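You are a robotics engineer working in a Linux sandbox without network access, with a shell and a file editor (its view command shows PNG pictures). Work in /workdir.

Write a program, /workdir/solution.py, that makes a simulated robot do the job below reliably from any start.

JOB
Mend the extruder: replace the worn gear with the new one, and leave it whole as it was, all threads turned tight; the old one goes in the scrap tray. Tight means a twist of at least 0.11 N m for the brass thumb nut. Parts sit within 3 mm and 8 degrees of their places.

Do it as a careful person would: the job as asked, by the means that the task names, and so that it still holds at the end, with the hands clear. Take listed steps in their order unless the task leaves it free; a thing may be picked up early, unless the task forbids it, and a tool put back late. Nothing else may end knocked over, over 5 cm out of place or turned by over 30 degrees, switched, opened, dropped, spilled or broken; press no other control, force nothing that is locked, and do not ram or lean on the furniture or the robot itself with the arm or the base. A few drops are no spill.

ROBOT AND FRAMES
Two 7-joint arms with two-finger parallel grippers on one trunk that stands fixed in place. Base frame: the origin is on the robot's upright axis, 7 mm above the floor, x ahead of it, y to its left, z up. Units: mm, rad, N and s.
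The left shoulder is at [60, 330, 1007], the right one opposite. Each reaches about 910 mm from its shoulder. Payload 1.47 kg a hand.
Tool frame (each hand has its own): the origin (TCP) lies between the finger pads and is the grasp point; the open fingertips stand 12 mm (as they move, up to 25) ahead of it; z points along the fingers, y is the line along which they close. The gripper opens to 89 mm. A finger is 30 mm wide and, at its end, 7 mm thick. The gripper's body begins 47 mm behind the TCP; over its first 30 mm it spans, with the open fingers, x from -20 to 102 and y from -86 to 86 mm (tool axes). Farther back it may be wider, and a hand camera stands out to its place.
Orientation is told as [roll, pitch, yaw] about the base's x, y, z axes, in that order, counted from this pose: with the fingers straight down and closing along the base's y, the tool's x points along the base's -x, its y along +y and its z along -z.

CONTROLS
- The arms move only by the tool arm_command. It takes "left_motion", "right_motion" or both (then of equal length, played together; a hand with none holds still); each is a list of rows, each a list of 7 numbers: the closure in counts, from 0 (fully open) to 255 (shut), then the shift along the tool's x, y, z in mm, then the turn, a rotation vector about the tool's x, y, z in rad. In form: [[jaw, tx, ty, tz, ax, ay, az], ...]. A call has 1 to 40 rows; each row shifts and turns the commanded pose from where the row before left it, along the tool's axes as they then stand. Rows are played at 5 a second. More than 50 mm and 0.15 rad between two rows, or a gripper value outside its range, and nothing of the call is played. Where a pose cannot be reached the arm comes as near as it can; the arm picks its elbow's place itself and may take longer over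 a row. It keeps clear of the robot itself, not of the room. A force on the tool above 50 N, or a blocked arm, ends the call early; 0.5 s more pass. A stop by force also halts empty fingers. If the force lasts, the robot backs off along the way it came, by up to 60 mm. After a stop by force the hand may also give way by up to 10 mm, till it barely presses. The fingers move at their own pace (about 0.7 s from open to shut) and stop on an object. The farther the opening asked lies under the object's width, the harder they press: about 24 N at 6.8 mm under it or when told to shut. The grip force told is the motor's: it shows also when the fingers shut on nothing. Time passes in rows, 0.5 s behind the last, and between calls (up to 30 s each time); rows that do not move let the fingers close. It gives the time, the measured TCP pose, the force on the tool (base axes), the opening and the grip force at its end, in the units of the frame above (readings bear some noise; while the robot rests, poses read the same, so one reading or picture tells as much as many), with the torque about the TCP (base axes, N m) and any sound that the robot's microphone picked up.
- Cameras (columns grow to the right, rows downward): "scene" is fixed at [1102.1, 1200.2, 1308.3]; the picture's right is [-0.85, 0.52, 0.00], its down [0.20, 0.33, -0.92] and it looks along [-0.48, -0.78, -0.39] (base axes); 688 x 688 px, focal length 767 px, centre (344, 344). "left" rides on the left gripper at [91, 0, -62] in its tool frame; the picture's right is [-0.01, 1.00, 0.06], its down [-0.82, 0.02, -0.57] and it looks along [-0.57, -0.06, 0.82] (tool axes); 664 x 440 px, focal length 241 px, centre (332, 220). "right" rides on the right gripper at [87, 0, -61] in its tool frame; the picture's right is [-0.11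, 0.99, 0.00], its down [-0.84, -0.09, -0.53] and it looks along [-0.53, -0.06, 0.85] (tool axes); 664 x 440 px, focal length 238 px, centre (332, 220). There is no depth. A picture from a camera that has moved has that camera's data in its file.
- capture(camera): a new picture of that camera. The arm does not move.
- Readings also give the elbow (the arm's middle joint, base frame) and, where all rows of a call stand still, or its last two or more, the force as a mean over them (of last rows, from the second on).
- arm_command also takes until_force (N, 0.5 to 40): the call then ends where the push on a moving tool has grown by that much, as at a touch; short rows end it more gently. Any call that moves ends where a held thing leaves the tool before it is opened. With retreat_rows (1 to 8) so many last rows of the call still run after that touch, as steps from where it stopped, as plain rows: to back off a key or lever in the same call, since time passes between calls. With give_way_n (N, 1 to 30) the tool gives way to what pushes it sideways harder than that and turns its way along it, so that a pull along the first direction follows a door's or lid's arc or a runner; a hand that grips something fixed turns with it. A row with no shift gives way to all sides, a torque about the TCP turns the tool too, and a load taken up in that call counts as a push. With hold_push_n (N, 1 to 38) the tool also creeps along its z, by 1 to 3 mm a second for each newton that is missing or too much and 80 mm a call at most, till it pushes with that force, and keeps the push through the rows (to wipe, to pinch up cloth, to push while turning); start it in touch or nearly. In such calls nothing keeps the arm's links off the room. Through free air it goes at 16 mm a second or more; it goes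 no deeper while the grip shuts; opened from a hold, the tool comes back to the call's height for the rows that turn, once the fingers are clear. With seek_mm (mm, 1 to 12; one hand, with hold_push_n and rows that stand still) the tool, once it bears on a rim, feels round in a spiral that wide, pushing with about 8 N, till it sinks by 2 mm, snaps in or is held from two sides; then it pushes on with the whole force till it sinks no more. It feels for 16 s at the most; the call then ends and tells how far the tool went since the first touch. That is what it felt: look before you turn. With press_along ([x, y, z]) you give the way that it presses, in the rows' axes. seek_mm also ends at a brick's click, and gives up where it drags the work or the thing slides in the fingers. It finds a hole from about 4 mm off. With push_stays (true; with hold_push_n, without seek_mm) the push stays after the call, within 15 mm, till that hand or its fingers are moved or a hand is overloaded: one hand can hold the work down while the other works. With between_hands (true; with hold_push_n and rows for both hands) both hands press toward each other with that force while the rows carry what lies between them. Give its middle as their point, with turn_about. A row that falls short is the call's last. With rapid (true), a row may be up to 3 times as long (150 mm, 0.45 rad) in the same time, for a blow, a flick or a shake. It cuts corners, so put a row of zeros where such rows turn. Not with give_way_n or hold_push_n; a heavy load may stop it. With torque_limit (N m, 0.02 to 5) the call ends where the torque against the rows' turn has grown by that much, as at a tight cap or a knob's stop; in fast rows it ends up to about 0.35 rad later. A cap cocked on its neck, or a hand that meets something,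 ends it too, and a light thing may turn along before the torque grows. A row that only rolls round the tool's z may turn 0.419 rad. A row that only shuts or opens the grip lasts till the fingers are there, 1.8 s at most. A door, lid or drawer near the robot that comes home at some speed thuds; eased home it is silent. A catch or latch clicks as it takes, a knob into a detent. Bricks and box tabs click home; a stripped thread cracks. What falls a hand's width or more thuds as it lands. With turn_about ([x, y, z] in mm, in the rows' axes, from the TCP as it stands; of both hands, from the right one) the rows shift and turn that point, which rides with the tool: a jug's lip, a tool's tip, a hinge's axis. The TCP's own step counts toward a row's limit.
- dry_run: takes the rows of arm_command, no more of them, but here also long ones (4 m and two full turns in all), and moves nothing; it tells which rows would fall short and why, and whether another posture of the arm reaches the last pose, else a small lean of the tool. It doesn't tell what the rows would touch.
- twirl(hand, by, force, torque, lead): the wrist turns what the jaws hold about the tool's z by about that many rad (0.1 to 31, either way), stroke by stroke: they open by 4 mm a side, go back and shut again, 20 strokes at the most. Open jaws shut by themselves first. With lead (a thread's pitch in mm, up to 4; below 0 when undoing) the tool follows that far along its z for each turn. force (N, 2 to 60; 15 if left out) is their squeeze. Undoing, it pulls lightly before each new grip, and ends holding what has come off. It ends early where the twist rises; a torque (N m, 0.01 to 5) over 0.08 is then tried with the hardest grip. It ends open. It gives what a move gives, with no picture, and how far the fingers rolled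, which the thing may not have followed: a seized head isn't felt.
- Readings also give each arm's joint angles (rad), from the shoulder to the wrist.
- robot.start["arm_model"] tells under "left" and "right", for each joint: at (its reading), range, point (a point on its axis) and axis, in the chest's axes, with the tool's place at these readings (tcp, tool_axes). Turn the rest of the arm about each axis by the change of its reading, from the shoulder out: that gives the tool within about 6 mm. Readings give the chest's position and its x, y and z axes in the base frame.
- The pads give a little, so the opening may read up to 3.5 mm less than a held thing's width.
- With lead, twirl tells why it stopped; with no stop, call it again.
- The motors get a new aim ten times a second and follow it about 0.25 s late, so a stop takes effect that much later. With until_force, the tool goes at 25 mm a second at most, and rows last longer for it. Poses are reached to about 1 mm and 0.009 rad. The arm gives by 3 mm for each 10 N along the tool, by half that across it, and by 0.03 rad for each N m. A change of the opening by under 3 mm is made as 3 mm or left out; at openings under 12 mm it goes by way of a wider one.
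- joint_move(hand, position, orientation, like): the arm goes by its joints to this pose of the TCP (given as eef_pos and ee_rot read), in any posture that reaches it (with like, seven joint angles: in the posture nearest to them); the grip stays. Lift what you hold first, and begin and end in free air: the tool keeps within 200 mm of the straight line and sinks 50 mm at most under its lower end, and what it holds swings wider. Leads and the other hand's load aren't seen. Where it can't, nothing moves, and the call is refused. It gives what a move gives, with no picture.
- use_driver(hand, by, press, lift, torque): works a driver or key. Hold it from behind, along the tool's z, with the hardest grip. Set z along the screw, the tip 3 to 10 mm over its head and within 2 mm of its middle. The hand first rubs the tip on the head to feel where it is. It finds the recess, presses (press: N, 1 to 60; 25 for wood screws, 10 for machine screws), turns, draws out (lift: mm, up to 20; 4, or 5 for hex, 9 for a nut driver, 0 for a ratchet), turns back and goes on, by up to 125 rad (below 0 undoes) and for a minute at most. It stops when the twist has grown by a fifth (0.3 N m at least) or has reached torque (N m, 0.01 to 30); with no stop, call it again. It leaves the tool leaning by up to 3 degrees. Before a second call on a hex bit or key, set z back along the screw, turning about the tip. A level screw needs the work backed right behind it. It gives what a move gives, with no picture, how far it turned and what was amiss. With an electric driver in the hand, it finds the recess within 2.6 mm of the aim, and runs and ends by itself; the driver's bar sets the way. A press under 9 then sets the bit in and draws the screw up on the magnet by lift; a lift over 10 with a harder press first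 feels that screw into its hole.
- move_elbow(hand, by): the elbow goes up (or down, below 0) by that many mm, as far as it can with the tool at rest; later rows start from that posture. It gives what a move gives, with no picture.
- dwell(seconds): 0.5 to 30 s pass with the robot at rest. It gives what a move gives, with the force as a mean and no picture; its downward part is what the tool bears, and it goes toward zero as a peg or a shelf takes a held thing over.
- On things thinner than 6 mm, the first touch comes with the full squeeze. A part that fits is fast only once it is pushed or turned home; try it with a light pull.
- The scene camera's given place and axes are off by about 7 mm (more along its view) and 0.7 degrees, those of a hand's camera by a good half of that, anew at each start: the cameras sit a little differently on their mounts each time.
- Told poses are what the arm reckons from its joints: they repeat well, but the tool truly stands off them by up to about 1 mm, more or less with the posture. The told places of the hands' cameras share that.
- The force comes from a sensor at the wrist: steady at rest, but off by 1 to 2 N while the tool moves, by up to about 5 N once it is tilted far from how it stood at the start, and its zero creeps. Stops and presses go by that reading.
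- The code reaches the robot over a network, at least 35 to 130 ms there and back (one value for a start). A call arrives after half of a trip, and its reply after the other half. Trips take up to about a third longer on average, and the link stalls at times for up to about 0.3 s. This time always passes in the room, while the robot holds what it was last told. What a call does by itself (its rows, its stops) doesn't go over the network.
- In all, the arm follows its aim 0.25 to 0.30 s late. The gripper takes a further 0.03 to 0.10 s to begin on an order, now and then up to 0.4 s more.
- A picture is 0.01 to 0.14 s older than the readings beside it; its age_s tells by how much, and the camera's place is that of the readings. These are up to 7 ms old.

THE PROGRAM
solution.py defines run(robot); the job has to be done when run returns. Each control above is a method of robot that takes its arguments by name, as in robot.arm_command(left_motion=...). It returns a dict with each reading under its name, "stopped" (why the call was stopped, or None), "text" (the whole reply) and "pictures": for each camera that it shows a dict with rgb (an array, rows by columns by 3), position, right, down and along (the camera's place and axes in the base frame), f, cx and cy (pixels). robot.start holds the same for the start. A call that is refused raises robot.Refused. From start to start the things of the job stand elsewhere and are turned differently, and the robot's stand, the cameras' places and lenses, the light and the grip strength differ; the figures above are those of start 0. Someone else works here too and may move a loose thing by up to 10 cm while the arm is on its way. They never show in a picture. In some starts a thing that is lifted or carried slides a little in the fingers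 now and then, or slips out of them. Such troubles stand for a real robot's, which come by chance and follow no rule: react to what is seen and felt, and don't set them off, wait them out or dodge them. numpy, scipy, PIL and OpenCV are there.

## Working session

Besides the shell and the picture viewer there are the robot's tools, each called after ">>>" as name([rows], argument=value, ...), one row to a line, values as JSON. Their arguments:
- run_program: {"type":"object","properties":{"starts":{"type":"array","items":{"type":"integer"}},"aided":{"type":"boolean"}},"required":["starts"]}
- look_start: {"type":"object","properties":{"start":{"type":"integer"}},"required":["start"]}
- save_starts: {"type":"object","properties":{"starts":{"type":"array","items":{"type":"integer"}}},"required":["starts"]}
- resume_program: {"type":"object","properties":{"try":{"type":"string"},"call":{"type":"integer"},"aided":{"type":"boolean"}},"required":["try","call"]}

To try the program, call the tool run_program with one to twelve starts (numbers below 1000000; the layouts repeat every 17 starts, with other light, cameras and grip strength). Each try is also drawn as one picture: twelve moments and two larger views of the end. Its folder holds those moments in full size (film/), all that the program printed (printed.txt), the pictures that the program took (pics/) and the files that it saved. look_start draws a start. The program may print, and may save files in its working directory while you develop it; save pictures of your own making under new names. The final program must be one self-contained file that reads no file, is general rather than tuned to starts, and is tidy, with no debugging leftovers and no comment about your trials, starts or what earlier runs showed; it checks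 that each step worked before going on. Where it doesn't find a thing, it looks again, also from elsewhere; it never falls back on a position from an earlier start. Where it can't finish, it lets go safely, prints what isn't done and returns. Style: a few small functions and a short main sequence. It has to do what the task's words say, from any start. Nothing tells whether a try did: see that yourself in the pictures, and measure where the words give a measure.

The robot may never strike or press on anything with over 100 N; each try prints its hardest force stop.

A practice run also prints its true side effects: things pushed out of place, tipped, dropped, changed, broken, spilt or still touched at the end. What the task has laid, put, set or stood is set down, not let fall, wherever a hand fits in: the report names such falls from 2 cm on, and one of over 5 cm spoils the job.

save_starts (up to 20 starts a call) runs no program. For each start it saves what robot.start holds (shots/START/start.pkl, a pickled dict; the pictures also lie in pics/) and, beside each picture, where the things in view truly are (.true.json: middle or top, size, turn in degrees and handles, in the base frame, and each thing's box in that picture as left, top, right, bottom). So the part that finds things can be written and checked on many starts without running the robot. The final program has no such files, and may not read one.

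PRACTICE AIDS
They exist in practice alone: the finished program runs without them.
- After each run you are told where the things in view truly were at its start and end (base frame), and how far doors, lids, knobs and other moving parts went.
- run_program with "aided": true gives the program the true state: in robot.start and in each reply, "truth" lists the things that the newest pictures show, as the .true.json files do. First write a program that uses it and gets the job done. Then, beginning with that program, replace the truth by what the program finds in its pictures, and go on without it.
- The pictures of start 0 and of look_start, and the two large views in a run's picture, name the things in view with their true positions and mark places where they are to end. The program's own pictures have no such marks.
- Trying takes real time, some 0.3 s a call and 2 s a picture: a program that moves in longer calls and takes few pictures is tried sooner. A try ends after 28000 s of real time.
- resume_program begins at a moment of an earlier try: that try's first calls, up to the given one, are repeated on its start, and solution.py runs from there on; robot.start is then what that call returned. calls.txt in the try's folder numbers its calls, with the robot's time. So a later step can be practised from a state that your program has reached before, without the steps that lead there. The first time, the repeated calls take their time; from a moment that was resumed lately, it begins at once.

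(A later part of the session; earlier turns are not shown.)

```bash
cd /workdir && cat dev/p_job.py
```

```text
# ---------------------------------------------------------------- the work and the bench

BASE = np.array([130.0, 110.0, 8.0])
BODY_TOP, STUD_TOP, NUT_TOP = 60.0, 107.0, 113.2
STUD_OFFSET, PITCH = 19.0, 0.7
TRAY_FLOOR, TRAY_WALL = 3.5, 6.5
TIGHT = 0.16
REACHING_LEAN, TIPPING_LEAN = 0.5, 1.15
CELL = 4.0
GRID = np.stack(np.meshgrid(np.arange(300, 950, CELL), np.arange(-600, 700, CELL), indexing="ij"), -1)


@dataclass(eq=False)
class Part(Thing):
    level: float = 0.0  # its foot over the bench when fitted, for an extruder of nominal size
    stud: int = 0  # +1 or -1 for a nut
    hang: float = 2.5  # its foot under the fingertips when held
    twist: float = 0.0  # its yaw less the hand's when held
    best_twist: float = 0.0  # the same for the grip that suits it, give or take half a turn
    fitted: bool = True
    posture: str = UPRIGHT
    barred: list = field(default_factory=list)  # yaws at which the fingers did not get down to it

    @property
    def opening(self):
        return self.width + (11 if self.round else 18)

    @property
    def shift(self):
        """How far along the pads the hand stands off its middle: a part to be tipped is held at their corner."""
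        return 0 if self.posture == UPRIGHT else -9

    def grip_height(self, foot):
        return foot + self.hang + tip_length(self.width)


def make_part(name, colour, width, height, **more):
    return Part(name, colour, np.array([width, width, height], float), width < 30, **more)


def seated(base, part):
    """The part as it sits on the extruder."""
    xy = base.to_base(np.array([1, 1, 0]) * STUD_OFFSET * part.stud / BASE)[:2]
    return replace(part, xy=xy, z=base.z + part.level * base.width / BASE[0], yaw=base.yaw)


def lookup(table, xy):
    return ndimage.map_coordinates(table, np.moveaxis((xy - GRID[0, 0]) / CELL, -1, 0), order=1, mode="nearest")


def nearest(things, xy):
    return np.min([thing.outside(xy) for thing in things], axis=0, initial=999)


class Bench:
    """What stands where, and where there is room for a part and for the hand."""

    def __init__(self):
        self.nuts = [
            make_part("thumb nut", "brass", 17.3, 13.2, level=100, stud=stud, hang=3, collar=4) for stud in (1, -1)
        ]
        self.plates = [
            make_part("fan", "grey", 50, 11, level=89, best_twist=PI / 2),
            make_part("cooler", "grey", 50, 12, level=77, hang=2),
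            make_part("cover", "orange", 50, 17, level=60, best_twist=PI / 2, hang=4),
        ]
        self.hub = make_part("hub", "white", 17.7, 0.1, level=99.8)
        self.worn = make_part("worn gear", "rusty", 15, 15.3, level=60, hang=4)
        self.new = make_part("new gear", "brass", 15, 15.3, level=60, hang=4, fitted=False)
        self.parts = self.nuts + self.plates + [self.worn, self.new]
        self.base = Thing("extruder", "grey or orange", BASE, False)
        # A tray is known by its rim.
        self.spares = make_part("spares tray", "green", 95, 0.1, level=14)
        self.scrap = make_part("scrap tray", "red", 120, 0.1, level=28)
        self.trays = [self.spares, self.scrap]
        self.bare = np.zeros(GRID.shape[:2])

    def height(self, level):
        return self.base.z + level * self.base.width / BASE[0]

    @property
    def high(self):
        """The TCP's height at which a held part clears the extruder."""
        return self.height(NUT_TOP) + 47

    @property
    def halfway(self):
        """The TCP's height at which a held part clears all else; the arms reach farther there."""
        return self.high - 55

    def tray_at(self, xy):
        return next((tray for tray in self.trays if tray.outside(xy) < 0), None)

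    @property
    def stack(self):
        """The extruder's body and the plates that are on it."""
        top = max([self.height(BODY_TOP)] + [seated(self.base, plate).top for plate in self.plates if plate.fitted])
        return replace(self.base, size=np.array([60, 60, top - self.base.z]))

    def floor(self, xy):
        if self.tray_at(xy):
            return self.base.z + TRAY_FLOOR
        return self.base.top if self.base.outside(xy) < 0 else self.base.z

    def note_bare(self, view):
        """Count a view's votes on where the bench is bare; the rows with the fingers in them do not vote against."""
        near = gap(GRID, view.place) < 1.8 * (view.place[2] - self.base.z)
        column, row = np.moveaxis(view.project(at_height(GRID, self.base.z)) / view.centre, -1, 0)
        clear = (abs(column - 1) < 1) & (abs(row - 0.6) < 0.6)
        self.bare += near * np.where(view.plan("wood", GRID, self.base.z) > 0.5, 3, -2 * clear)

    def loose(self, but):
        return [part for part in self.parts if not part.fitted and part is not but and part.xy is not None]

    def rooms(self, part):
        """Tables of how far each place lies from anything at all, from tall things, and from the bench's edge."""
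        bare = ndimage.binary_opening(ndimage.binary_closing(self.bare > 0, iterations=2), iterations=3)
        columns = np.flatnonzero(bare.any(0))
        slope, first = stats.siegelslopes(bare.argmax(0)[columns], columns)
        off_bench = np.arange(len(bare))[:, None] < first + slope * np.arange(bare.shape[1]) + 3
        known = nearest([self.base, *self.trays, *self.loose(part)], GRID)
        clutter = ~bare & ~off_bench & (known > 12)
        bulky = ndimage.binary_opening(clutter, np.ones((11, 11)))
        low, tall, edge = (ndimage.distance_transform_edt(~mask) * CELL for mask in (clutter, bulky, off_bench))
        return np.minimum(low, known), np.minimum(tall - 10, self.stack.outside(GRID)), edge

    @staticmethod
    def clearance(low, tall, xy, yaw, opening, leaning=False):
        """How far the fingers and the gripper's body stay from things, with the hand down at xy."""
        ahead, aside = heading(yaw), heading(yaw + PI / 2)
        fingers = [(low, x, y * (opening / 2 + 8)) for x in (-15, 0, 15) for y in (-1, -0.6, 0.6, 1)]
        body = [(tall, x, y * (60 + opening / 3)) for x in (-40, 0, 40) for y in np.linspace(-1, 1, 5)]
        camera = [(tall, x, y) for x in (-80, -120) for y in (-45, 0, 45)]
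        back = [(low, x, y) for x in (45, 80, 120) for y in (-30, 0, 30) if leaning]
        points = fingers + body + camera + back
        return np.min([lookup(room, xy + x * ahead + y * aside) for room, x, y in points], axis=0)

    def free_spot(self, part, hands, leaning=False):
        """A place on bare bench that these hands reach, and the first hand's yaw there."""
        low, tall, edge = self.rooms(part)
        free = (low > 0.6 * part.width + 3) & (edge > 0.5 * part.width + 18)
        free &= np.all([hand.spare(GRID, self.halfway) > 5 for hand in hands], axis=0)
        free[::2] = free[:, ::2] = False
        if not free.any():
            raise Failed(f"there is no room for the {part.name}")
        xy = GRID[free]
        wrists = np.linspace(-0.3, 0.3, 4) if leaning else np.linspace(INWARD + 0.2, OUTWARD - 0.2, 12)
        yaws = [hand.facing(xy[:, None], wrists) for hand in hands]
        rooms = [self.clearance(low, tall, xy[:, None], yaw, part.opening, leaning) for yaw in yaws]
        score = np.minimum(np.max(rooms, axis=2).min(0), 16 if part.stud else 22) - gap(xy, self.base.xy) / 40
        score += np.minimum(low[free] - 0.7 * part.width, 18) / 2 + np.minimum(edge[free], 80 + 30 * part.round) / 10
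        best = np.argmax(score + sum(np.minimum(hand.spare(xy, self.high), 10) for hand in hands) / 5)
        return xy[best], yaws[0][best, rooms[0][best].argmax()]

    def best_grip(self, hand, part):
        """The hand's yaw for taking a loose part, and how far it has to stand off its middle along the pads."""
        low, tall, _ = self.rooms(part)
        if self.tray_at(part.xy):
            low = -self.tray_at(part.xy).outside(GRID) - TRAY_WALL
        elif self.base.outside(part.xy) < 0:
            low = tall
        turn = np.arange(-PI, PI, PI / 24 if part.round else PI / 2)
        turn, shift = (table.ravel() for table in np.meshgrid(turn, [0, -5, 5, -9, 9]))
        yaw = part.yaw - part.best_twist + turn
        wrist = hand.wrist(part.xy, yaw)
        room = self.clearance(low, tall, part.xy + shift[:, None] * heading(yaw), yaw, part.opening)
        score = 3 * np.minimum(room, 2) + 0.1 * np.minimum(room, 15) - 0.4 * abs(shift - part.shift)
        score -= 2 * (wrist > OUTWARD) + 99 * sum(abs(wrap(yaw - barred, PI)) < 0.6 for barred in part.barred[-2:])
        if hand.spare(part.xy, self.halfway) < -1:
            score -= 30 * abs(wrist)
        elif part.posture != UPRIGHT:
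            score -= 2 * abs(wrist) + 60 * (part.posture == LYING) * abs(np.sin(turn))
        elif part.round:
            score -= 0.1 * abs(wrist - INWARD)
        else:
            on_seat = hand.wrist(self.base.xy, yaw + self.base.yaw - part.yaw)
            score -= 5 * abs(np.sin(turn)) + 3 * (on_seat > OUTWARD) + 20 * (abs(on_seat) > WRIST_LIMIT + 0.1)
        best = np.argmax(np.where(abs(wrist) < WRIST_LIMIT, score, -np.inf))
        return yaw[best], shift[best]

    def see(self, view, thing, radius):
        """Bring a tray's or a loose part's place up to date; False if the view does not show it."""
        if thing in self.trays:
            return find(view, thing, radius, stretch=0.05)
        others = self.loose(thing) + [seated(self.base, nut) for nut in self.nuts if nut.fitted]
        for other in others:
            view.ignore(other)

        def allowed(xy):
            ground = (lookup(self.bare, xy) > 0) | (nearest([self.base, *self.trays], xy) < 15)
            return ground & (nearest(others, xy) > 3)

        low, found = replace(thing, z=self.floor(thing.xy)), []
        if find(view, low, radius, allowed):
            low.z = self.floor(low.xy)
            found += [low] * find(view, low, 15, allowed)
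        if gap(thing.xy, self.base.xy) < 60:
            perched = [replace(thing, z=z) for z in (self.stack.top, self.height(STUD_TOP))]
            found += [one for one in perched if find(view, one, 50, allowed) and self.stack.outside(one.xy) < 0]
        if found:
            best = max(found, key=lambda one: match(view, one))
            thing.xy, thing.z, thing.yaw = best.xy, best.z, best.yaw
        return bool(found)


# ---------------------------------------------------------------- the steps

PARK_HEIGHT = 1170
LOOKOUTS = [(420, 200), (440, -100), (400, 60), (340, 300)]


class Job:
    def __init__(self, robot):
        self.left, self.right, self.bench = Hand(robot, "left"), Hand(robot, "right"), Bench()
        self.working, self.views = self.left, []

    def rise(self, hand):
        """Come up to where the hand clears the extruder."""
        high = self.bench.high
        if hand.pos[2] < high - 5:
            if hand.spare(hand.aim, high) < -1:
                hand.go([*hand.aim[:2], max(hand.aim[2], self.bench.halfway - 5)])
            hand.go(hand.within_reach(hand.aim, high))
        if hand.lean and not hand.holding:
            hand.go(hand.aim, lean=0)

    def park(self, hand):
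        self.rise(hand)
        hand.go(hand.within_reach([min(hand.aim[0], 400), hand.aim[1]], PARK_HEIGHT))
        xy = hand.shoulder[:2] * [1, 1.25] + [300, 0]
        hand.go([*xy, PARK_HEIGHT], hand.facing(xy, RIGHTWARD))

    def over(self, hand, xy, yaw, extra=0):
        """Bring a hand high over a place, with the other hand out of the way."""
        if hand is not self.working:
            self.park(self.working)
            self.working = hand
            way_in = hand.within_reach([400, xy[1]], PARK_HEIGHT)
            hand.go(way_in, hand.facing(way_in, RIGHTWARD))
        self.rise(hand)
        hand.go(hand.within_reach(xy, self.bench.high + extra), yaw)

    def straight_over(self, hand, xy, yaw):
        """The same, but lower or leaning if that is what it takes to get right over the place."""
        self.over(hand, xy, yaw)
        if hand.spare(xy, self.bench.high) < 0:
            hand.go([*xy, self.bench.halfway], lean=REACHING_LEAN if hand.spare(xy, self.bench.halfway) < -1 else None)

    def hand_for(self, xy):
        """The left hand if it reaches down there, else whichever is nearer to reaching."""
        return max((self.left, self.right), key=lambda hand: min(0, hand.spare(xy, self.bench.halfway)))

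    def find_extruder(self):
        """Look over the bench: its rough height is where two views agree, the extruder is grey under orange."""
        hand, base = self.left, self.bench.base
        self.park(self.right)
        for xy in LOOKOUTS:
            hand.go(hand.within_reach(xy, PARK_HEIGHT - 20), hand.facing(xy, INWARD))
            self.views.append(hand.look())
            if len(self.views) < 2:
                continue
            base.xy, base.z = np.array([600.0, 200.0]), ground_height(self.views[:2], square(250, 4) + [600, 50])
            for view in self.views:
                def under_cover(xy):
                    orange = view.plan("orange", xy, self.bench.height(70))
                    return (cv2.blur(orange, (25, 25)) > 0.03) & (hand.spare(xy, self.bench.high) > -40)
                rough = search(view, base, 400, under_cover, PI / 2)
                if rough:
                    base.xy, base.yaw = rough.xy, rough.yaw
                    return
        raise Failed("the extruder is nowhere to be seen")

    def measure_extruder(self):
        """Fit the extruder's place and size, and how the left camera truly sits, to looks from all round."""
        hand, bench, base = self.left, self.bench, self.bench.base
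        hand.open(89)
        views, roughs = [], []
        for wrist, extra in ((INWARD, 80), (INWARD, 0), (RIGHTWARD, 0), (OUTWARD, 0)):
            self.over(hand, base.xy - extra / 2 * heading(hand.bearing(base.xy)), hand.facing(base.xy, wrist), extra)
            views.append(hand.look())
            roughs.append(search(views[-1], base, 120, turn=PI / 2) or base)
            base.xy = roughs[-1].xy

        def build(numbers):
            hand.mount[:] = numbers[5:]
            plate = replace(base, xy=numbers[:2], z=numbers[2], yaw=numbers[3], size=numbers[4] * BASE)
            marks = [replace(seated(plate, mark), size=numbers[4] * mark.size) for mark in [bench.hub, *bench.nuts]]
            return [plate, *marks]

        spread = [20, 20, 30, 0.5, 0.05, *MOUNT_SPREAD]
        for yaw in [rough.yaw + quarter for rough in roughs for quarter in (0, PI / 2)]:
            guess = [*(roughs[1].xy + roughs[3].xy) / 2, base.z, yaw, 0.97, *np.zeros(6)]
            (plate,) = fit(views, lambda numbers: build(numbers)[:1], guess, spread, (16, 10, 6, 3))
            guess = [*plate.xy, plate.z, plate.yaw, plate.width / BASE[0], *np.zeros(6)]
            things = fit(views + self.views, build, guess, spread, (12, 8, 5, 3, 2))
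            if min(np.mean([match(view, thing) for thing in things]) for view in views) > 0.5:
                break
        else:
            hand.mount[:] = 0
            raise Again("the looks at the extruder do not agree")
        bench.base = things[0]
        self.views += views
        for part in [bench.hub, *bench.parts]:
            part.size = part.size * bench.base.width / BASE[0]

    def see_extruder(self, yaw):
        """Look at the extruder from above, note where it stands now, and return the view."""
        hand, base = self.left, self.bench.base
        for look_yaw, extra in ((yaw, 0), (hand.facing(base.xy, INWARD), 80), (hand.facing(base.xy, OUTWARD), 80)):
            self.over(hand, base.xy, look_yaw, extra)
            view, before = hand.look(), base.xy
            if find(view, base, 120):
                if extra or gap(before, base.xy) > 20:
                    raise Again("the extruder has been moved")
                return view
        raise Failed("the extruder is nowhere to be seen")

    def touch_nut(self, nut):
        """How far a nut's top is felt to lie over where a tight nut's should."""
        hand, xy = self.left, seated(self.bench.base, nut).xy
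        self.rise(hand)
        hand.shut()
        hand.go([*xy, self.bench.high - 5], exact=True)
        top = self.bench.height(NUT_TOP) + tip_length(0)
        if not hand.feel(top - 25, 3):
            raise Again("the thumb nut was not felt")
        return hand.pos[2] - top

    def feel_height(self):
        """Correct the heights as seen by a touch."""
        hand, bench = self.left, self.bench
        off = self.touch_nut(max(bench.nuts, key=lambda nut: hand.spare(seated(bench.base, nut).xy, bench.high)))
        self.see_extruder(hand.facing(bench.base.xy, OUTWARD))
        bench.base.z += off
        hand.mount[:3] += self.views[0].axes @ (off * UP)
        for view in self.views:
            bench.note_bare(view)

    def find_trays(self):
        bench = self.bench
        for tray in bench.trays:
            tray.xy, tray.z = np.array([600.0, 0.0]), bench.base.z + tray.level
            if not any(bench.see(view, tray, 400) for view in self.views[1::-1] + self.views[2:]):
                self.locate(self.left, tray)
        bench.new.xy, bench.new.z = bench.spares.xy, bench.floor(bench.spares.xy)
        bench.see(self.views[1], bench.new, 55)

    def draw_nearer(self):
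        """Slide the extruder a little toward the arm if a nut is out of reach."""
        hand, bench = self.left, self.bench
        short = -min(hand.spare(seated(bench.base, nut).xy, bench.high) for nut in bench.nuts)
        if short > 0:
            self.straddle(bench.plates[-1])
            hand.shut()
            hand.move(hand.aim - min(short + 5, 35) * turned(hand.bearing(bench.base.xy))[:, 0], step=3)
            bench.base.xy = hand.pos[:2]
            hand.open(bench.plates[-1].opening)

    def straddle(self, part, wrist=INWARD, raised=0):
        """Put the left hand's open fingers round a part that sits on the extruder."""
        hand, bench = self.left, self.bench

        def yaw():
            if part.stud:
                return hand.facing(seated(bench.base, part).xy, wrist)
            middle = hand.facing(bench.base.xy, RIGHTWARD)
            return middle + wrap(bench.base.yaw - part.best_twist - middle, PI)

        self.rise(hand)
        hand.open(70)
        view = self.see_extruder(yaw())
        seat = seated(bench.base, part)
        seat.z += raised
        if part.stud:
            find(view, seat, 4)
        hand.open(part.opening)
        hand.go([*seat.xy, bench.high - 10], yaw(), exact=True)
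        hand.lower(part.grip_height(seat.z))

    def take_off(self, part):
        hand = self.left
        self.straddle(part)
        if abs(hand.shut() - part.width) > 3.5:
            raise Again(f"the fingers missed the {part.name}")
        if part.stud:
            stops = (hand.twirl(by=-31, lead=-PITCH, torque=0.6, force=20) for _ in range(5))
            if not any("come off" in stop for stop in stops):
                raise Again("the thumb nut did not come off")
        part.yaw, part.posture = self.bench.base.yaw, UPRIGHT
        hand.holding, part.twist, part.fitted = part, part.yaw - hand.yaw, False
        if hand.feel(part.grip_height(self.bench.height(STUD_TOP) + 6), 10):
            hand.open(part.opening)
            raise Again(f"the {part.name} is stuck")

    def locate(self, hand, thing, yaw=None):
        """Find a tray or a loose part: from over where it was, then from higher up and from other sides."""
        looks = [(thing.xy, yaw, 0, 120)] * (yaw is not None)
        looks += [(thing.xy, hand.facing(thing.xy, wrist), 60, 220) for wrist in (OUTWARD, RIGHTWARD, INWARD)]
        looks += [(xy, hand.facing(xy, INWARD), 120, 450) for xy in LOOKOUTS[:2]]
        for xy, look_yaw, extra, radius in looks:
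            self.over(hand, xy, look_yaw, extra)
            view = hand.look()
            for tray in self.bench.trays:
                if tray is not thing and gap(tray.xy, thing.xy) < 110:
                    self.bench.see(view, tray, 110)
            if self.bench.see(view, thing, radius):
                return
        raise Failed(f"the {thing.name} is nowhere to be seen")

    def aim_camera(self, hand, part):
        """Work out where a hand's camera truly sits from three looks at the same part."""
        sightings = []
        for wrist, back in ((OUTWARD, 0), (INWARD, 0), (INWARD, 100)):
            self.over(hand, part.xy - back * heading(hand.bearing(part.xy)), hand.facing(part.xy, wrist))
            view = hand.look()
            if self.bench.see(view, part, 25):
                sightings.append((view, view.project(part.to_base(UP))))

        def errors(numbers):
            hand.mount[:3] = numbers[2:]
            return np.hstack([view.project([*numbers[:2], part.top]) - at for view, at in sightings] + [hand.mount / 20])

        result = least_squares(errors, [*part.xy, 0, 0, 0])
        if len(sightings) < 2 or result.cost > 3:
            hand.mount[:] = 0
            raise Again(f"the looks at the {part.name} do not agree")
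        part.xy = result.x[:2]

    def close_in(self, hand, part):
        """Bring the open fingers just over a loose part, by a close look; returns their shift along the pads."""
        bench, before = self.bench, replace(part)
        yaw, shift = bench.best_grip(hand, part)
        self.straight_over(hand, part.xy, yaw)
        hand.open(part.opening)
        hand.lower(min(part.grip_height(part.z) + 40, bench.high))
        view = hand.look()
        if not bench.see(view, part, 10):
            raise Again(f"the {part.name} is no longer there")
        if part.round and not hand.lean:
            part.posture, part.yaw = posture(view, part)
        turn = wrap(part.yaw - before.yaw, PI)
        if part.posture != before.posture or abs(turn) > 0.4:
            raise Again(f"the {part.name} rests {part.posture} and needs another grip")
        part.twist = part.yaw - yaw - turn
        hand.go([*(part.xy + shift * heading(yaw + turn)), hand.aim[2] - 6], yaw + turn, exact=True)
        return shift

    def pick(self, hand, part):
        """Grip a loose part; one that is too close to something is first moved clear."""
        if not hand.mount.any():
            self.aim_camera(hand, part)
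        shift = self.close_in(hand, part)
        cramped = hand.feel(part.grip_height(part.z) + 8 * hand.lean, 3) or shift != part.shift
        if hand.pos[2] - tip_length(part.width) > part.top - 2:
            part.barred.append(hand.yaw)
            raise Again(f"the fingers did not get down to the {part.name}")
        if abs(hand.shut() - part.width) > (5.5 if part.round else 3.5):
            raise Again(f"the fingers missed the {part.name}")
        hand.holding, part.barred = part, []
        if cramped or part.posture == LYING and abs(np.sin(part.twist)) > 0.3:
            self.move_clear(hand, part)
            raise Again(f"the {part.name} had to be moved clear")

    def move_clear(self, hand, part):
        """Slide the held part to the middle of its tray, or else put it on a free spot."""
        tray = self.bench.tray_at(part.xy)
        if tray:
            hand.go(hand.aim + 3 * UP)
            hand.move([*tray.xy, hand.aim[2]], step=4, until_force=4)
            hand.feel(part.grip_height(part.z), 3)
            hand.open(part.opening)
        else:
            self.set_aside(hand)

    def set_down(self, hand, xy, yaw, lean=None):
        part, floor = hand.holding, self.bench.floor(xy)
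        self.straight_over(hand, xy, yaw)
        if lean:
            hand.go(hand.aim, lean=lean)
        hand.feel(part.grip_height(floor) - 9, 3)
        if hand.pos[2] > part.grip_height(floor) + 12:
            self.bench.bare[gap(GRID, xy) < 25] = 0
            raise Again(f"the place for the {part.name} is not free")
        part.z = floor
        hand.open(part.opening)
        self.rise(hand)

    def set_aside(self, *hands, lean=None):
        """Put what the first hand holds on a free spot that all these hands reach."""
        hand = hands[0]
        self.set_down(hand, *self.bench.free_spot(hand.holding, hands, lean or hand.lean), lean)

    def get(self, hand, part):
        """End with the part upright in this hand; what only the other hand reaches goes by way of the bench."""
        bench = self.bench
        if not part.fitted and not self.working.holding:
            taker = hand if hand.spare(part.xy, bench.halfway) > 0 else self.hand_for(part.xy)
            taker = self.left if bench.base.outside(part.xy) < 0 else taker
            self.rise(taker)
            taker.open(70)
            self.locate(taker, part, bench.best_grip(taker, part)[0])
            seat = seated(bench.base, part)
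            part.fitted = gap(part.xy, seat.xy) < 7 and abs(part.z - seat.z) < 10
            if taker.spare(part.xy, bench.halfway) < (-110 if taker is self.hand_for(part.xy) else 0):
                raise Again(f"the {part.name} is out of the {taker.side} hand's reach")
            if not part.fitted:
                self.pick(taker, part)
        if part.fitted:
            self.take_off(part)
        if self.working.lean or part.posture != UPRIGHT:
            self.set_aside(self.working, lean=self.working.lean or TIPPING_LEAN)
            raise Again(f"the {part.name} had to be fetched nearer or tipped over")
        if self.working is not hand:
            self.set_aside(self.working, hand)
            self.get(hand, part)

    def lay_aside(self, part):
        self.get(self.left, part)
        self.set_aside(self.left)

    def scrap(self, part):
        tray = self.bench.scrap
        hand = self.hand_for(tray.xy)
        self.get(hand, part)
        self.locate(hand, tray, hand.facing(tray.xy, INWARD))
        xy = hand.within_reach(tray.xy, self.bench.halfway)[:2]
        self.set_down(hand, xy, self.bench.best_grip(hand, replace(part, xy=xy))[0])
        self.locate(hand, part, hand.yaw)
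        if self.bench.tray_at(part.xy) is not tray:
            raise Again(f"the {part.name} is not in the scrap tray")

    def put_on(self, part):
        hand, bench = self.left, self.bench
        self.get(hand, part)
        if part.round:
            middle = hand.facing(bench.base.xy, RIGHTWARD)
            yaw = hand.facing(bench.base.xy, OUTWARD) if part.stud else middle + wrap(bench.base.yaw - middle, PI)
            part.twist = bench.base.yaw - yaw
        self.see_extruder(bench.base.yaw - part.twist)
        seat = seated(bench.base, part)
        z = part.grip_height(seat.z)
        hand.go([*seat.xy, part.grip_height(bench.height(STUD_TOP) + 14)], seat.yaw - part.twist, exact=True)
        met = hand.feel(z - 5)
        if hand.pos[2] > z + 5.3:
            hand.play(STILL * 3, hold_push_n=8, seek_mm=6)
        elif met and not part.stud:
            hand.play(STILL * 3, hold_push_n=8)
        if not met or not z - 4 < hand.pos[2] < z + 11 or (part.stud and not self.start_thread()):
            self.rise(hand)
            self.lay_aside(part)
            raise Again(f"the {part.name} did not go on")
        hand.open(part.opening)
        part.fitted = True
        hand.feel(part.grip_height(bench.height(STUD_TOP) + 14), 10)

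    def start_thread(self):
        """Give the held nut half a turn on its stud; True if it then stands a light pull."""
        hand = self.left
        hand.play([[0, 0, 0, 0, 0, 0.3]] * 10, hold_push_n=4)
        start = hand.pos
        hand.feel(start[2] + 8, 9)
        caught = hand.pos[2] < start[2] + 2.5
        if caught:
            hand.move(start + 0.5 * UP)
        return caught

    def tighten(self, nut):
        if not nut.fitted:
            self.put_on(nut)
        self.straddle(nut, OUTWARD, 3.5)
        stops = (self.left.twirl(by=31, lead=PITCH, torque=TIGHT) for _ in range(4))
        if not any("torque asked for" in stop for stop in stops):
            nut.fitted = self.left.read("width") > nut.width / 2
            raise Again("the thumb nut did not come tight")
        if self.touch_nut(nut) > 2:
            raise Again("the thumb nut stopped short of its seat")

    def attempt(self, step, *parts):
        for _ in range(16):
            try:
                return step(*parts)
            except Again as trouble:
                print(f"Trying again: {trouble}.")
                if not self.working.holding and self.working.jaw == 255:
                    self.working.open(self.working.read("width") + 10)
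        raise Failed("it went amiss too often")

    def stand_clear(self):
        """Set down what is still held and take the hand out of the way."""
        hand = self.working
        if hand.holding:
            self.set_aside(hand)
        self.park(hand)


def carry_out(job, robot, steps):
    for done, step in enumerate(steps):
        try:
            job.attempt(*step)
        except (Failed, robot.Refused) as trouble:
            left = [" ".join([step.__name__, *(part.name for part in parts)]) for step, *parts in steps[done:]]
            print(f"Stopped: {trouble}. Not done: {', '.join(left).replace('_', ' ')}.")
            return


def run(robot):
    job = Job(robot)
    bench = job.bench
    steps = [(job.find_extruder,), (job.measure_extruder,), (job.feel_height,), (job.find_trays,), (job.draw_nearer,)]
    steps += [(job.lay_aside, part) for part in bench.nuts + bench.plates]
    steps += [(job.scrap, bench.worn)]
    steps += [(job.put_on, part) for part in [bench.new, *bench.plates[::-1], *bench.nuts]]
    steps += [(job.tighten, nut) for nut in bench.nuts]
    carry_out(job, robot, steps)
    carry_out(job, robot, [(job.stand_clear,)])
```

```bash
cd /workdir && cat dev/lib.py dev/t7.py dev/build.sh dev/p_log.py dev/p_exp1.py; ls; ls /tmp/*.pkl; ls tries 2>/dev/null | tail -30
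```

```text
import sys,time; sys.path.insert(0,'/workdir/dev')
from data import *
exec(''.join(open(f'/workdir/dev/p_{n}.py').read() for n in ('hand','see','job')))
np.set_printoptions(precision=3,suppress=True,linewidth=200)
def draw(view,things,sc=2,crop=None):
    im=cv2.resize(view.rgb.astype(np.uint8),None,fx=sc,fy=sc,interpolation=cv2.INTER_CUBIC)
    for t in things:
        for p in view.project(t.to_base(t.rim()[0])): cv2.circle(im,tuple(((p+.5)*sc-.5).round().astype(int).tolist()),sc//4,(255,0,0),-1)
        for p in edges(view,t,2)[2]: cv2.circle(im,tuple(((p+.5)*sc-.5).round().astype(int).tolist()),sc//4,(0,255,0),-1)
    if crop:
        c=(view.project(np.array([*things[0].xy,things[0].z+crop[1]]))*sc).astype(int); h=crop[0]*sc
        im=cv2.getRectSubPix(im,(2*h,2*h),(float(c[0])+.5,float(c[1])+.5))
    return im
def tr(k,name,near=None):
    T=[t for t in k['truth'] or [] if t['name']==name and 'centre' in t]
    if near is not None: T.sort(key=lambda t:gap(t['centre'],near))
    return T[0] if T else None
def dataset(pat='*',names=None):
    for p in sorted(glob.glob(f'/tmp/set_{pat}.pkl')):
        for f in pickle.load(open(p,'rb')):
            if names and f['thing']['name'] not in names: continue
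            f['thing']['colour']=f['thing']['colour'].replace('dark','rusty') if f['thing']['name']!='extruder' else 'grey or orange'; yield f
def viewof(f):
    return View(dict(f['pic'],rgb=cv2.imdecode(np.frombuffer(f['pic']['rgb'],np.uint8),1)),f['mount'])
def truething(f):
    t=Thing(**f['thing'])
    if f['truth']:
        t.xy=np.array(f['truth']['centre'][:2],float); t.yaw+=wrap(np.radians(f['truth']['yaw'])-t.yaw,PI/2)
    return t
def crop(v,t,h=40,out=200,mask=True):
    c=v.project(np.array([*t.xy,(t.z+t.top)/2])); c=(float(c[0]),float(c[1]))
    a=cv2.resize(cv2.getRectSubPix(v.rgb.astype(np.uint8),(2*h,2*h),c),(out,out),interpolation=cv2.INTER_CUBIC)
    if not mask: return a
    m=cv2.resize(cv2.getRectSubPix((v.mask(t.colour)*255).astype(np.uint8),(2*h,2*h),c),(out,out),interpolation=cv2.INTER_NEAREST)
    return np.vstack([a,np.dstack([m]*3)])
exec(open('/workdir/dev/lib.py').read())
def bore(view,thing):
    middle=thing.to_base(UP/2); scale=view.f/np.linalg.norm(view.place-middle)
    r=int(round(0.28*thing.width*scale))
    ring=cv2.circle(np.zeros((2*r+1,)*2,np.uint8),(r,r),r,1)
    light=np.log(view.rgb[...,0]+15)
    spot=cv2.erode(light,ring)-light
    px=view.project(middle)+square(0.5*thing.width*scale,0.5)
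    s=sample(spot,px); p=px.reshape(-1,2)[s.argmax()]
    return s.max(), np.linalg.norm(p-view.project(thing.to_base(UP)))/scale
R={}
for f in dataset('01[67]*',['thumb nut','new gear','worn gear']):
    if not f['ok']: continue
    t=Thing(**f['thing']); t.xy=f['xy']; v=viewof(f)
    R.setdefault((t.name,f['tag'].split('/')[-1].split(':')[0]),[]).append((*np.round(bore(v,t),2).tolist(),f['run'][9:],f['n']))
for k in sorted(R):
    print(k,len(R[k]),'\n  ',sorted(R[k])[:6],'\n  ',sorted(R[k],key=lambda x:-x[1])[:6])
cd /workdir; cat dev/p_hand.py dev/p_see.py dev/p_job.py $1 > solution.py; python3 -c "
import runpy; runpy.run_path('solution.py')"; wc -l solution.py


# ---- dev only
import pickle, time, functools, builtins
class _Spy:
    def __init__(s, robot):
        s.r=robot; s.start=robot.start; s.Refused=robot.Refused; s.log=[]; s.n=0; s.last=robot.start
        s.log.append(('start',{},s.small(robot.start)))
    def small(s,r):
        r=dict(r); r['pictures']={c:dict(p,rgb=cv2.imencode('.png',p['rgb'],[cv2.IMWRITE_PNG_COMPRESSION,1])[1].tobytes()) for c,p in r.get('pictures',{}).items()}
        if 'truth' in r: r['truth']=[t for t in r['truth'] if any(w in t['name'] for w in ('gear','extruder','cool','nut','tray'))]
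        return r
    def __getattr__(s, name):
        f=getattr(s.r,name)
        def call(**k):
            r=f(**k); s.n+=1; s.last=r
            s.log.append((name,k,s.small(r)))
            if name=='capture': s.log.append(('print',{},'LOOK '+'/'.join(_ST)))
            for key in r:
                if not key.startswith(('left_','right_','chest','clock','stopped','pictures','truth','text','taken','strokes','fingers rolled','left joints','right joints','head pan')): print('  KEY',key,r[key])
            st=r.get('stopped')
            if st and 'changed by as much' not in st: print('  STOP',st[:150])
            if name=='twirl': print('  twirl',r.get('fingers rolled'),r['left_eef_pos'])
            return r
        return call
    def save(s):
        for n,k,r in s.log:
            if isinstance(r,dict):
                for p in r.get('pictures',{}).values(): p['rgb']=cv2.imencode('.webp',cv2.imdecode(np.frombuffer(p['rgb'],np.uint8),1),[cv2.IMWRITE_WEBP_QUALITY,101])[1].tobytes()
        pickle.dump(s.log,open('log.pkl','wb'))
_ST=[]
def _trace(cls,name,show=True):
    f=getattr(cls,name)
    @functools.wraps(f)
    def g(self,*a,**k):
        tag=name+''.join(':'+(x.name if hasattr(x,'name') else x.side) for x in a if hasattr(x,'name') or hasattr(x,'side'))
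        _ST.append(tag)
        if show: _say('>',tag)
        try:
            r=f(self,*a,**k)
            if isinstance(r,(float,bool,np.bool_,tuple)): _say('<',tag,*(r if isinstance(r,tuple) else [r]))
            return r
        finally: _ST.pop()
    setattr(cls,name,g)
for _n in [n for n in vars(Job) if not n.startswith('_') and n not in('rise','over','hand_for','attempt','park')]: _trace(Job,_n,_n not in('get','see_extruder','straddle'))
for _n in ('free_spot','best_grip'): _trace(Bench,_n,False)
_TN={'thumb nut':'brass thumb nut','fan':'cooling fan','hub':'cooling fan','cooler':'finned cooler','cover':'gear cover'}
_find=find
def find(view,thing,*a,**k):
    ok=_find(view,thing,*a,**k)
    T=[t for t in SPY.last.get('truth',[]) if t['name']==_TN.get(thing.name,thing.name) and 'centre' in t]
    e=''
    if T:
        t=min(T,key=lambda t:gap(t['centre'],thing.xy)); e='err %s dz %.1f yaw %.1f tilt %s'%((thing.xy-t['centre'][:2]).round(1),thing.z-t['foot_top_z'][0],0 if thing.round else np.degrees(wrap(thing.yaw-np.radians(t['yaw']),PI/2)),t['tilt'])
    _say('   find',thing.name,ok,thing.xy.round(1),'w %.1f m %.2f'%(thing.width,match(view,thing)),e)
    return ok
_feel=Hand.feel
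def feel(self,z,*a,**k):
    r=_feel(self,z,*a,**k)
    if r: _say('   met',round(self.pos[2]-z,1),'short of aim')
    return r
Hand.feel=feel
def _say(*a,loud=False):
    m=' '.join(str(np.round(x,2)) if isinstance(x,(np.ndarray,float)) else str(x) for x in a)
    SPY.log.append(('print',{},m)); _OUT.write('[%d] %s\n'%(SPY.n,m)); _OUT.flush()
    if loud and not m.startswith('  '): builtins.print('[%d]'%SPY.n,m)
_run=run
def run(robot):
    global SPY,_OUT
    SPY=_Spy(robot); _OUT=open('trace.txt','w')
    globals()['print']=lambda *a:_say(*a,loud=True)
    try: _run(SPY)
    except Exception as e:
        import traceback; _say(traceback.format_exc()); builtins.print('[%d] EXC'%SPY.n,repr(e))
    finally: SPY.save()


def run(robot):
    job = Job(robot); bench = job.bench; hand = job.left
    for s in (job.find_extruder, job.measure_extruder, job.feel_height, job.find_trays, job.draw_nearer): job.attempt(s)
    nut = bench.nuts[0]
    def truth(tag, part):
        job.over(hand, part.xy, None); r = robot.capture(camera='left'); r2 = robot.capture(camera='scene')
        print(tag, [(t['name'], t['centre'], t['yaw'], t['tilt']) for t in r2['truth'] if 'centre' in t and gap(t['centre'], part.xy) < 40])
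    def drop(part, lean, height, twist=0):
        job.attempt(job.get, hand, part)
        xy, yaw = bench.free_spot(part, [hand], True)
        job.straight_over(hand, xy, yaw); hand.go(hand.aim, lean=lean); hand.feel(bench.base.z + height, 3); part.z = bench.base.z
        hand.open(part.opening); hand.feel(bench.halfway, 10); job.rise(hand); truth('dropped', part)
    def far(part):
        job.attempt(job.lay_aside, part)
        low, tall, edge = bench.rooms(part)
        sp = np.maximum(hand.spare(GRID, bench.halfway), job.right.spare(GRID, bench.halfway))
        cl = bench.clearance(low, tall, GRID, hand.facing(GRID, 0), part.opening)
        score = np.minimum(np.minimum(low - 0.7 * part.width, cl), 10) - abs(hand.spare(GRID, bench.halfway) + 70) / 10 - 99 * (sp > -10) - 99 * (edge < 50) - 99 * (GRID[..., 1] > 400) - 99 * (hand.spare(GRID, bench.halfway) < -95)
        xy = GRID.reshape(-1, 2)[score.argmax()]; print('far', xy, hand.spare(xy, bench.halfway), score.max())
        if score.max() < -5: return
        job.locate(hand, part, hand.yaw); y = hand.facing(part.xy, 0)
        if not part.round: y = y + wrap(part.yaw - y, PI / 2)
        job.straight_over(hand, part.xy, y); hand.go(hand.aim, lean=0.5); hand.open(part.opening); hand.feel(part.grip_height(part.z) + 4, 3)
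        if hand.shut() < 5: hand.open(30); return
        hand.holding = part; part.twist = part.yaw - hand.yaw
        job.set_down(hand, xy, hand.facing(xy, 0)); truth('far', part)
    job.attempt(far, nut)
    drop(nut, 1.3, 36)
    job.attempt(job.lay_aside, nut); truth('righted', nut)
    drop(nut, 1.3, 36)
    job.attempt(job.lay_aside, bench.nuts[1])
    job.attempt(far, bench.plates[0])
    job.attempt(job.put_on, bench.plates[0])
    job.attempt(job.put_on, nut)
    job.attempt(job.tighten, nut)
    job.stand_clear()
dev
out
pics
runs
shots
solution.py
start0
/tmp/col2.pkl
/tmp/maps_015.pkl
/tmp/set_015_start0.pkl
/tmp/set_015_start1.pkl
/tmp/set_015_start10.pkl
/tmp/set_015_start11.pkl
/tmp/set_015_start12.pkl
/tmp/set_015_start13.pkl
/tmp/set_015_start2.pkl
/tmp/set_015_start3.pkl
/tmp/set_015_start5.pkl
/tmp/set_015_start6.pkl
/tmp/set_015_start7.pkl
/tmp/set_015_start9.pkl
/tmp/set_016_start0.pkl
/tmp/set_016_start12.pkl
/tmp/set_016_start14.pkl
/tmp/set_016_start15.pkl
/tmp/set_016_start16.pkl
/tmp/set_016_start18.pkl
/tmp/set_016_start2.pkl
/tmp/set_016_start20.pkl
/tmp/set_016_start23.pkl
/tmp/set_016_start4.pkl
/tmp/set_016_start8.pkl
/tmp/set_016_start9.pkl
/tmp/set_017_start100.pkl
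/tmp/set_017_start101.pkl
/tmp/set_017_start102.pkl
/tmp/set_017_start103.pkl
/tmp/set_017_start104.pkl
/tmp/set_017_start105.pkl
/tmp/set_017_start106.pkl
/tmp/set_017_start107.pkl
/tmp/set_017_start108.pkl
/tmp/set_017_start109.pkl
/tmp/set_017_start110.pkl
/tmp/set_017_start111.pkl
```

```bash
cd /workdir && cat dev/replay.py dev/mkset.py dev/show.py dev/ed.py dev/moved.py dev/calls.py
```

```text
# replay a logged run with the solution that made it; collect every find call
import sys,pickle,os; sys.path.insert(0,'/workdir/dev')
from data import *
from dataclasses import asdict
def go(run,sol):
    src=open(sol).read().split('# ---- dev only')[0]
    G={'__name__':'data'}; exec(src,G)
    L=[x for x in load(run)]
    C=[(i,x) for i,x in enumerate(L) if x[0] not in('print','start')]
    class R:
        start=L[0][2]; Refused=Exception; n=0; last=None; tag=''
        def __getattr__(s,name):
            def call(**k):
                i,x=C[s.n]; assert x[0]==name,(s.n,x[0],name); s.n+=1; s.last=x[2]
                if name=='capture': s.tag=L[i+1][2][5:]
                return x[2]
            return call
    r=R(); out=[]; f=G['find']
    def find(view,thing,radius,*a,**k):
        d=dict(run=run,n=r.n,tag=r.tag,mount=view.mount.copy(),thing={q:getattr(thing,q) for q in('name','colour','size','round','xy','z','yaw')},radius=radius,stretch=k.get('stretch',1e-4),place=view.place.copy())
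        d['ok']=f(view,thing,radius,*a,**k); d['xy']=thing.xy.copy(); out.append(d); return d['ok']
    G['find']=find; G['print']=lambda *a:None
    J=G['Job']; jobs=[]
    def Job(rob): jobs.append(J(rob)); return jobs[-1]
    G['Job']=Job
    try: G['run'](r)
    except Exception as e: print(run,repr(e))
    b=jobs[0].bench
    pickle.dump(dict(finds=out,bare=b.bare,things=[{q:getattr(t,q) for q in('name','colour','size','round','xy','z','yaw')} for t in [b.base,*b.trays,*b.parts]]),open(f'/workdir/runs/{run}/finds.pkl','wb')); print(run,r.n,len(C),len(out))
if __name__=='__main__':
    from multiprocessing import Pool
    runs=sorted(r.split('/')[-1] for r in glob.glob(f'/workdir/runs/{sys.argv[1]}_*'))
    Pool(2).starmap(go,[(r,f'/workdir/dev/sol_{sys.argv[1]}.py') for r in runs])
import sys,pickle,glob,numpy as np
TN={'thumb nut':'brass thumb nut','fan':'cooling fan','cooler':'finned cooler','cover':'gear cover'}
for d in sorted(glob.glob(f'/workdir/runs/{sys.argv[1]}_*')):
    F=pickle.load(open(d+'/finds.pkl','rb'))['finds']; L=[x for x in pickle.load(open(d+'/log.pkl','rb')) if x[0] not in('print','start')]
    seen=set(); out=[]
    for f in F:
        k=(f['n'],f['thing']['name'])
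        if k in seen: continue
        seen.add(k); name,kw,r=L[f['n']-1]
        f['side']=kw['camera']; f['pic']=r['pictures'][kw['camera']]
        T=[t for t in r.get('truth',[]) if t['name']==TN.get(k[1],k[1]) and 'centre' in t]
        f['truth']=min(T,key=lambda t:np.hypot(*(np.array(t['centre'][:2])-f['thing']['xy']))) if T else None
        f['all']=r.get('truth',[]); f['last']={k:v for k,v in L[f['n']-2][2].items() if k.startswith(('left_','right_'))}
        out.append(f)
    pickle.dump(out,open(f'/tmp/set_{d.split("/")[-1]}.pkl','wb'))
import sys; sys.path.insert(0,'/workdir/dev')
from data import *
ims=[]; cache={}
for a in sys.argv[1:]:
    run,ns=a.split(':')
    if run not in cache: cache[run]=looks(run)[1]
    for n in ns.split(','):
        l=min(cache[run],key=lambda l:abs(l['n']-int(n)))
        ims.append(label(l['pic']['rgb'],f"{run} {l['n']} {l['tag'][-50:]}"))
montage(ims,3 if len(ims)>4 else 2,'/workdir/out/a.png',0.85 if len(ims)>4 else 1)
class Ed:
    def __init__(s,n): s.p=f'/workdir/dev/p_{n}.py'; s.s=open(s.p).read()
    def sub(s,a,b,n=1):
        assert s.s.count(a)==n,(s.s.count(a),a); s.s=s.s.replace(a,b)
    def between(s,a,b,new):
        assert s.s.count(a)==1,(s.s.count(a),a)
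        i=s.s.index(a); j=s.s.index(b,i+1) if b else len(s.s); s.s=s.s[:i]+new+s.s[j:]
    def __enter__(s): return s
    def __exit__(s,t,*a):
        if not t: open(s.p,'w').write(s.s)
# things that moved while not in the fingers
import sys,pickle,glob,numpy as np
for d in sorted(glob.glob(f'/workdir/runs/{sys.argv[1]}*')):
    L=pickle.load(open(d+'/log.pkl','rb')); n=0; last={}; tag=''; pos={}
    for name,k,r in L:
        if name=='print':
            if r.startswith('>'): tag=r
            continue
        n+=name!='start'
        for s in('left','right'):
            if s+'_eef_pos' in r: pos[s]=np.array(r[s+'_eef_pos'])
        for t in r.get('truth',[]):
            if 'centre' not in t or 'nut' in t['name']: continue
            c=np.array(t['centre']); key=t['name']
            near=min(np.linalg.norm(p-c) for p in pos.values())
            if key in last and np.linalg.norm(c-last[key][0])>(1.9 if 'leaflet' in key or 'tray' in key else 4.5) and (min(near,last[key][2])>45 or 'tray' in key):
                print(d[14:],key,last[key][1],'->',n,last[key][0],c,t['yaw'],'hand',min(pos.values(),key=lambda p:np.linalg.norm(p-c)),tag)
            last[key]=(c,n,near)
import sys; sys.path.insert(0,'/workdir/dev')
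import pickle, numpy as np
run,a,b=sys.argv[1],int(sys.argv[2]),int(sys.argv[3]); names=sys.argv[4:]
L=pickle.load(open(f'/workdir/runs/{run}/log.pkl','rb')); n=0
for name,k,r in L:
    if name in('print','start'): continue
    n+=1
    if not a<=n<=b: continue
    side='right' if 'right_motion' in k or k.get('hand')=='right' else 'left'
    kk={x:(f'{len(v)}x{np.round(v[0],2).tolist()}' if x.endswith('motion') else v) for x,v in k.items()}
    print(n,name,kk,r.get('clock'),r.get(side+'_eef_pos'),'w',r.get(side+'_width'),'g',r.get(side+'_grip_force'),'F',r.get(side+'_ft_force'),(r.get('stopped') or '')[:70])
    for t in r.get('truth',[]):
        if any(w in t['name'] for w in names) and 'centre' in t and name=='capture': print('       ',t['name'],t['centre'],t['yaw'],t['tilt'],t['foot_top_z'])
```

```bash
cd /workdir && cat dev/data.py; ls runs | tr '\n' ' '; ls dev; sed -n 1,400p runs/024_start100/trace.txt | sed -n '/\[14[0-9]\]/,/\[19[0-9]\]/p' | head -80
```

```text
import pickle, numpy as np, cv2, glob
def load(run):
    L=pickle.load(open(f'/workdir/runs/{run}/log.pkl','rb'))
    for name,k,r in L:
        if isinstance(r,dict):
            for p in r.get('pictures',{}).values():
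                if isinstance(p['rgb'],bytes): p['rgb']=cv2.imdecode(np.frombuffer(p['rgb'],np.uint8),1)
    return L
def looks(run):
    L=load(run); out=[]; last=L[0][2]; n=0
    for i,(name,k,r) in enumerate(L):
        if name not in('print','start'): n+=1
        if name=='capture':
            tag=L[i+1][2][5:] if i+1<len(L) and L[i+1][0]=='print' else ''
            s=k['camera']
            out.append(dict(n=n,tag=tag,side=s,pic=r['pictures'][s],truth=r.get('truth'),last=last))
        elif name!='print': last=r
    return L[0][2],out
def montage(ims,cols,path,scale=1):
    ims=[cv2.resize(i,None,fx=scale,fy=scale,interpolation=cv2.INTER_CUBIC if scale>1 else cv2.INTER_AREA) if scale!=1 else i for i in ims]
    h=max(i.shape[0] for i in ims); w=max(i.shape[1] for i in ims)
    rows=(len(ims)+cols-1)//cols
    M=np.zeros((rows*h,cols*w,3),np.uint8)
    for k,i in enumerate(ims): M[k//cols*h:k//cols*h+i.shape[0],k%cols*w:k%cols*w+i.shape[1]]=i
    cv2.imwrite(path,M[...,::-1])
def label(im,t):
    im=np.ascontiguousarray(im).copy(); cv2.putText(im,t,(4,14),0,0.45,(0,0,0),3); cv2.putText(im,t,(4,14),0,0.45,(255,255,0),1); return im
002_start0 003_start0 004_start0 005_start0 006_start0 007_start0 008_start0 009_start0 011_start19 011_start8 012_start19 012_start8 013_start0 013_start1 013_start3 013_start4 013_start6 013_start7 014_start0 014_start10 014_start11 014_start12 014_start2 014_start5 014_start6 014_start7 015_start0 015_start1 015_start10 015_start11 015_start12 015_start13 015_start2 015_start3 015_start5 015_start6 015_start7 015_start9 016_start0 016_start12 016_start14 016_start15 016_start16 016_start18 016_start2 016_start20 016_start23 016_start4 016_start8 016_start9 017_start100 017_start101 017_start102 017_start103 017_start104 017_start105 017_start106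 017_start107 017_start108 017_start109 017_start110 017_start111 022_start100 022_start110 022_start111 023_start111 024_start100 024_start110 024_start111 024_start211 024_start243 024_start252 base.py
build.sh
calls.py
col.py
col2.py
data.py
ed.py
held.py
lay.pkl
lib.py
maps.py
mkmaps.py
mkset.py
mont.py
moved.py
ov2.py
overview.py
p_aided.py
p_exp1.py
p_exp2.py
p_hand.py
p_job.py
p_log.py
p_see.py
replay.py
show.py
sol_015.py
sol_016.py
sol_017.py
sol_022.py
sol_024.py
t1.py
t2.py
t3.py
t4.py
t5.py
t6.py
t7.py
zoom.py
[143] dropped [('brass thumb nut', [722.0, 386.0, 870.0], 73.0, 90)]
[143] > lay_aside:thumb nut
[144] < best_grip:left:thumb nut 3.14 0
[144] > locate:left:thumb nut
[147]    find thumb nut True [722.  384.5] w 16.2 m 0.56 err [-0.  -1.5] dz 2.3 yaw 0.0 tilt 90
[147]    find thumb nut True [722.  384.5] w 16.2 m 0.56 err [-0.  -1.5] dz 2.3 yaw 0.0 tilt 90
[147] > pick:left:thumb nut
[147] > close_in:left:thumb nut
[147] < best_grip:left:thumb nut 2.87 0
[147] > straight_over:left
[153]    find thumb nut True [721.3 385.1] w 16.2 m 0.67 err [-0.7 -0.9] dz 2.3 yaw 0.0 tilt 90
[153]    find thumb nut True [721.3 385.1] w 16.2 m 0.67 err [-0.7 -0.9] dz 2.3 yaw 0.0 tilt 90
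[153] Trying again: the thumb nut rests on its side and needs another grip.
[153] > lay_aside:thumb nut
[156] < best_grip:left:thumb nut -3.45 -9
[156] > locate:left:thumb nut
[159]    find thumb nut True [721.7 383.9] w 16.2 m 0.54 err [-0.3 -2.1] dz 2.3 yaw 0.0 tilt 90
[159]    find thumb nut True [721.7 383.9] w 16.2 m 0.54 err [-0.3 -2.1] dz 2.3 yaw 0.0 tilt 90
[159] > pick:left:thumb nut
[159] > close_in:left:thumb nut
[159] < best_grip:left:thumb nut -3.45 -9
[159] > straight_over:left
[165]    find thumb nut True [721.  384.9] w 16.2 m 0.75 err [-1.  -1.1] dz 2.3 yaw 0.0 tilt 90
[165]    find thumb nut True [721.  384.9] w 16.2 m 0.74 err [-1.  -1.1] dz 2.3 yaw 0.0 tilt 90
[165] Trying again: the thumb nut rests on its side and needs another grip.
[165] > lay_aside:thumb nut
[167] < best_grip:left:thumb nut -1.92 9
[167] > locate:left:thumb nut
[170]    find thumb nut True [723.  386.7] w 16.2 m 0.41 err [1.  0.7] dz 2.3 yaw 0.0 tilt 90
[170]    find thumb nut False [723.  386.7] w 16.2 m 0.41 err [1.  0.7] dz 2.3 yaw 0.0 tilt 90
[173]    find thumb nut True [723.2 386. ] w 16.2 m 0.60 err [1.2 0. ] dz 2.3 yaw 0.0 tilt 90
[173]    find thumb nut True [722.1 386.6] w 16.2 m 0.62 err [0.1 0.6] dz 2.3 yaw 0.0 tilt 90
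[173] > pick:left:thumb nut
[173] > close_in:left:thumb nut
[173] < best_grip:left:thumb nut -1.92 9
[173] > straight_over:left
[179]    find thumb nut True [720.3 386.3] w 16.2 m 0.51 err [-1.7  0.3] dz 2.3 yaw 0.0 tilt 90
[179]    find thumb nut True [720.3 386.3] w 16.2 m 0.51 err [-1.7  0.3] dz 2.3 yaw 0.0 tilt 90
[179] Trying again: the thumb nut rests on its side and needs another grip.
[179] > lay_aside:thumb nut
[182] < best_grip:left:thumb nut -3.54 -9
[182] > locate:left:thumb nut
[185]    find thumb nut True [722.  386.2] w 16.2 m 0.49 err [-0.   0.2] dz 2.3 yaw 0.0 tilt 90
[185]    find thumb nut True [722.  386.2] w 16.2 m 0.49 err [-0.   0.2] dz 2.3 yaw 0.0 tilt 90
[185] > pick:left:thumb nut
[185] > close_in:left:thumb nut
[185] < best_grip:left:thumb nut -3.54 -9
[185] > straight_over:left
[191]    find thumb nut True [721.3 384.6] w 16.2 m 0.78 err [-0.7 -1.4] dz 2.3 yaw 0.0 tilt 90
```

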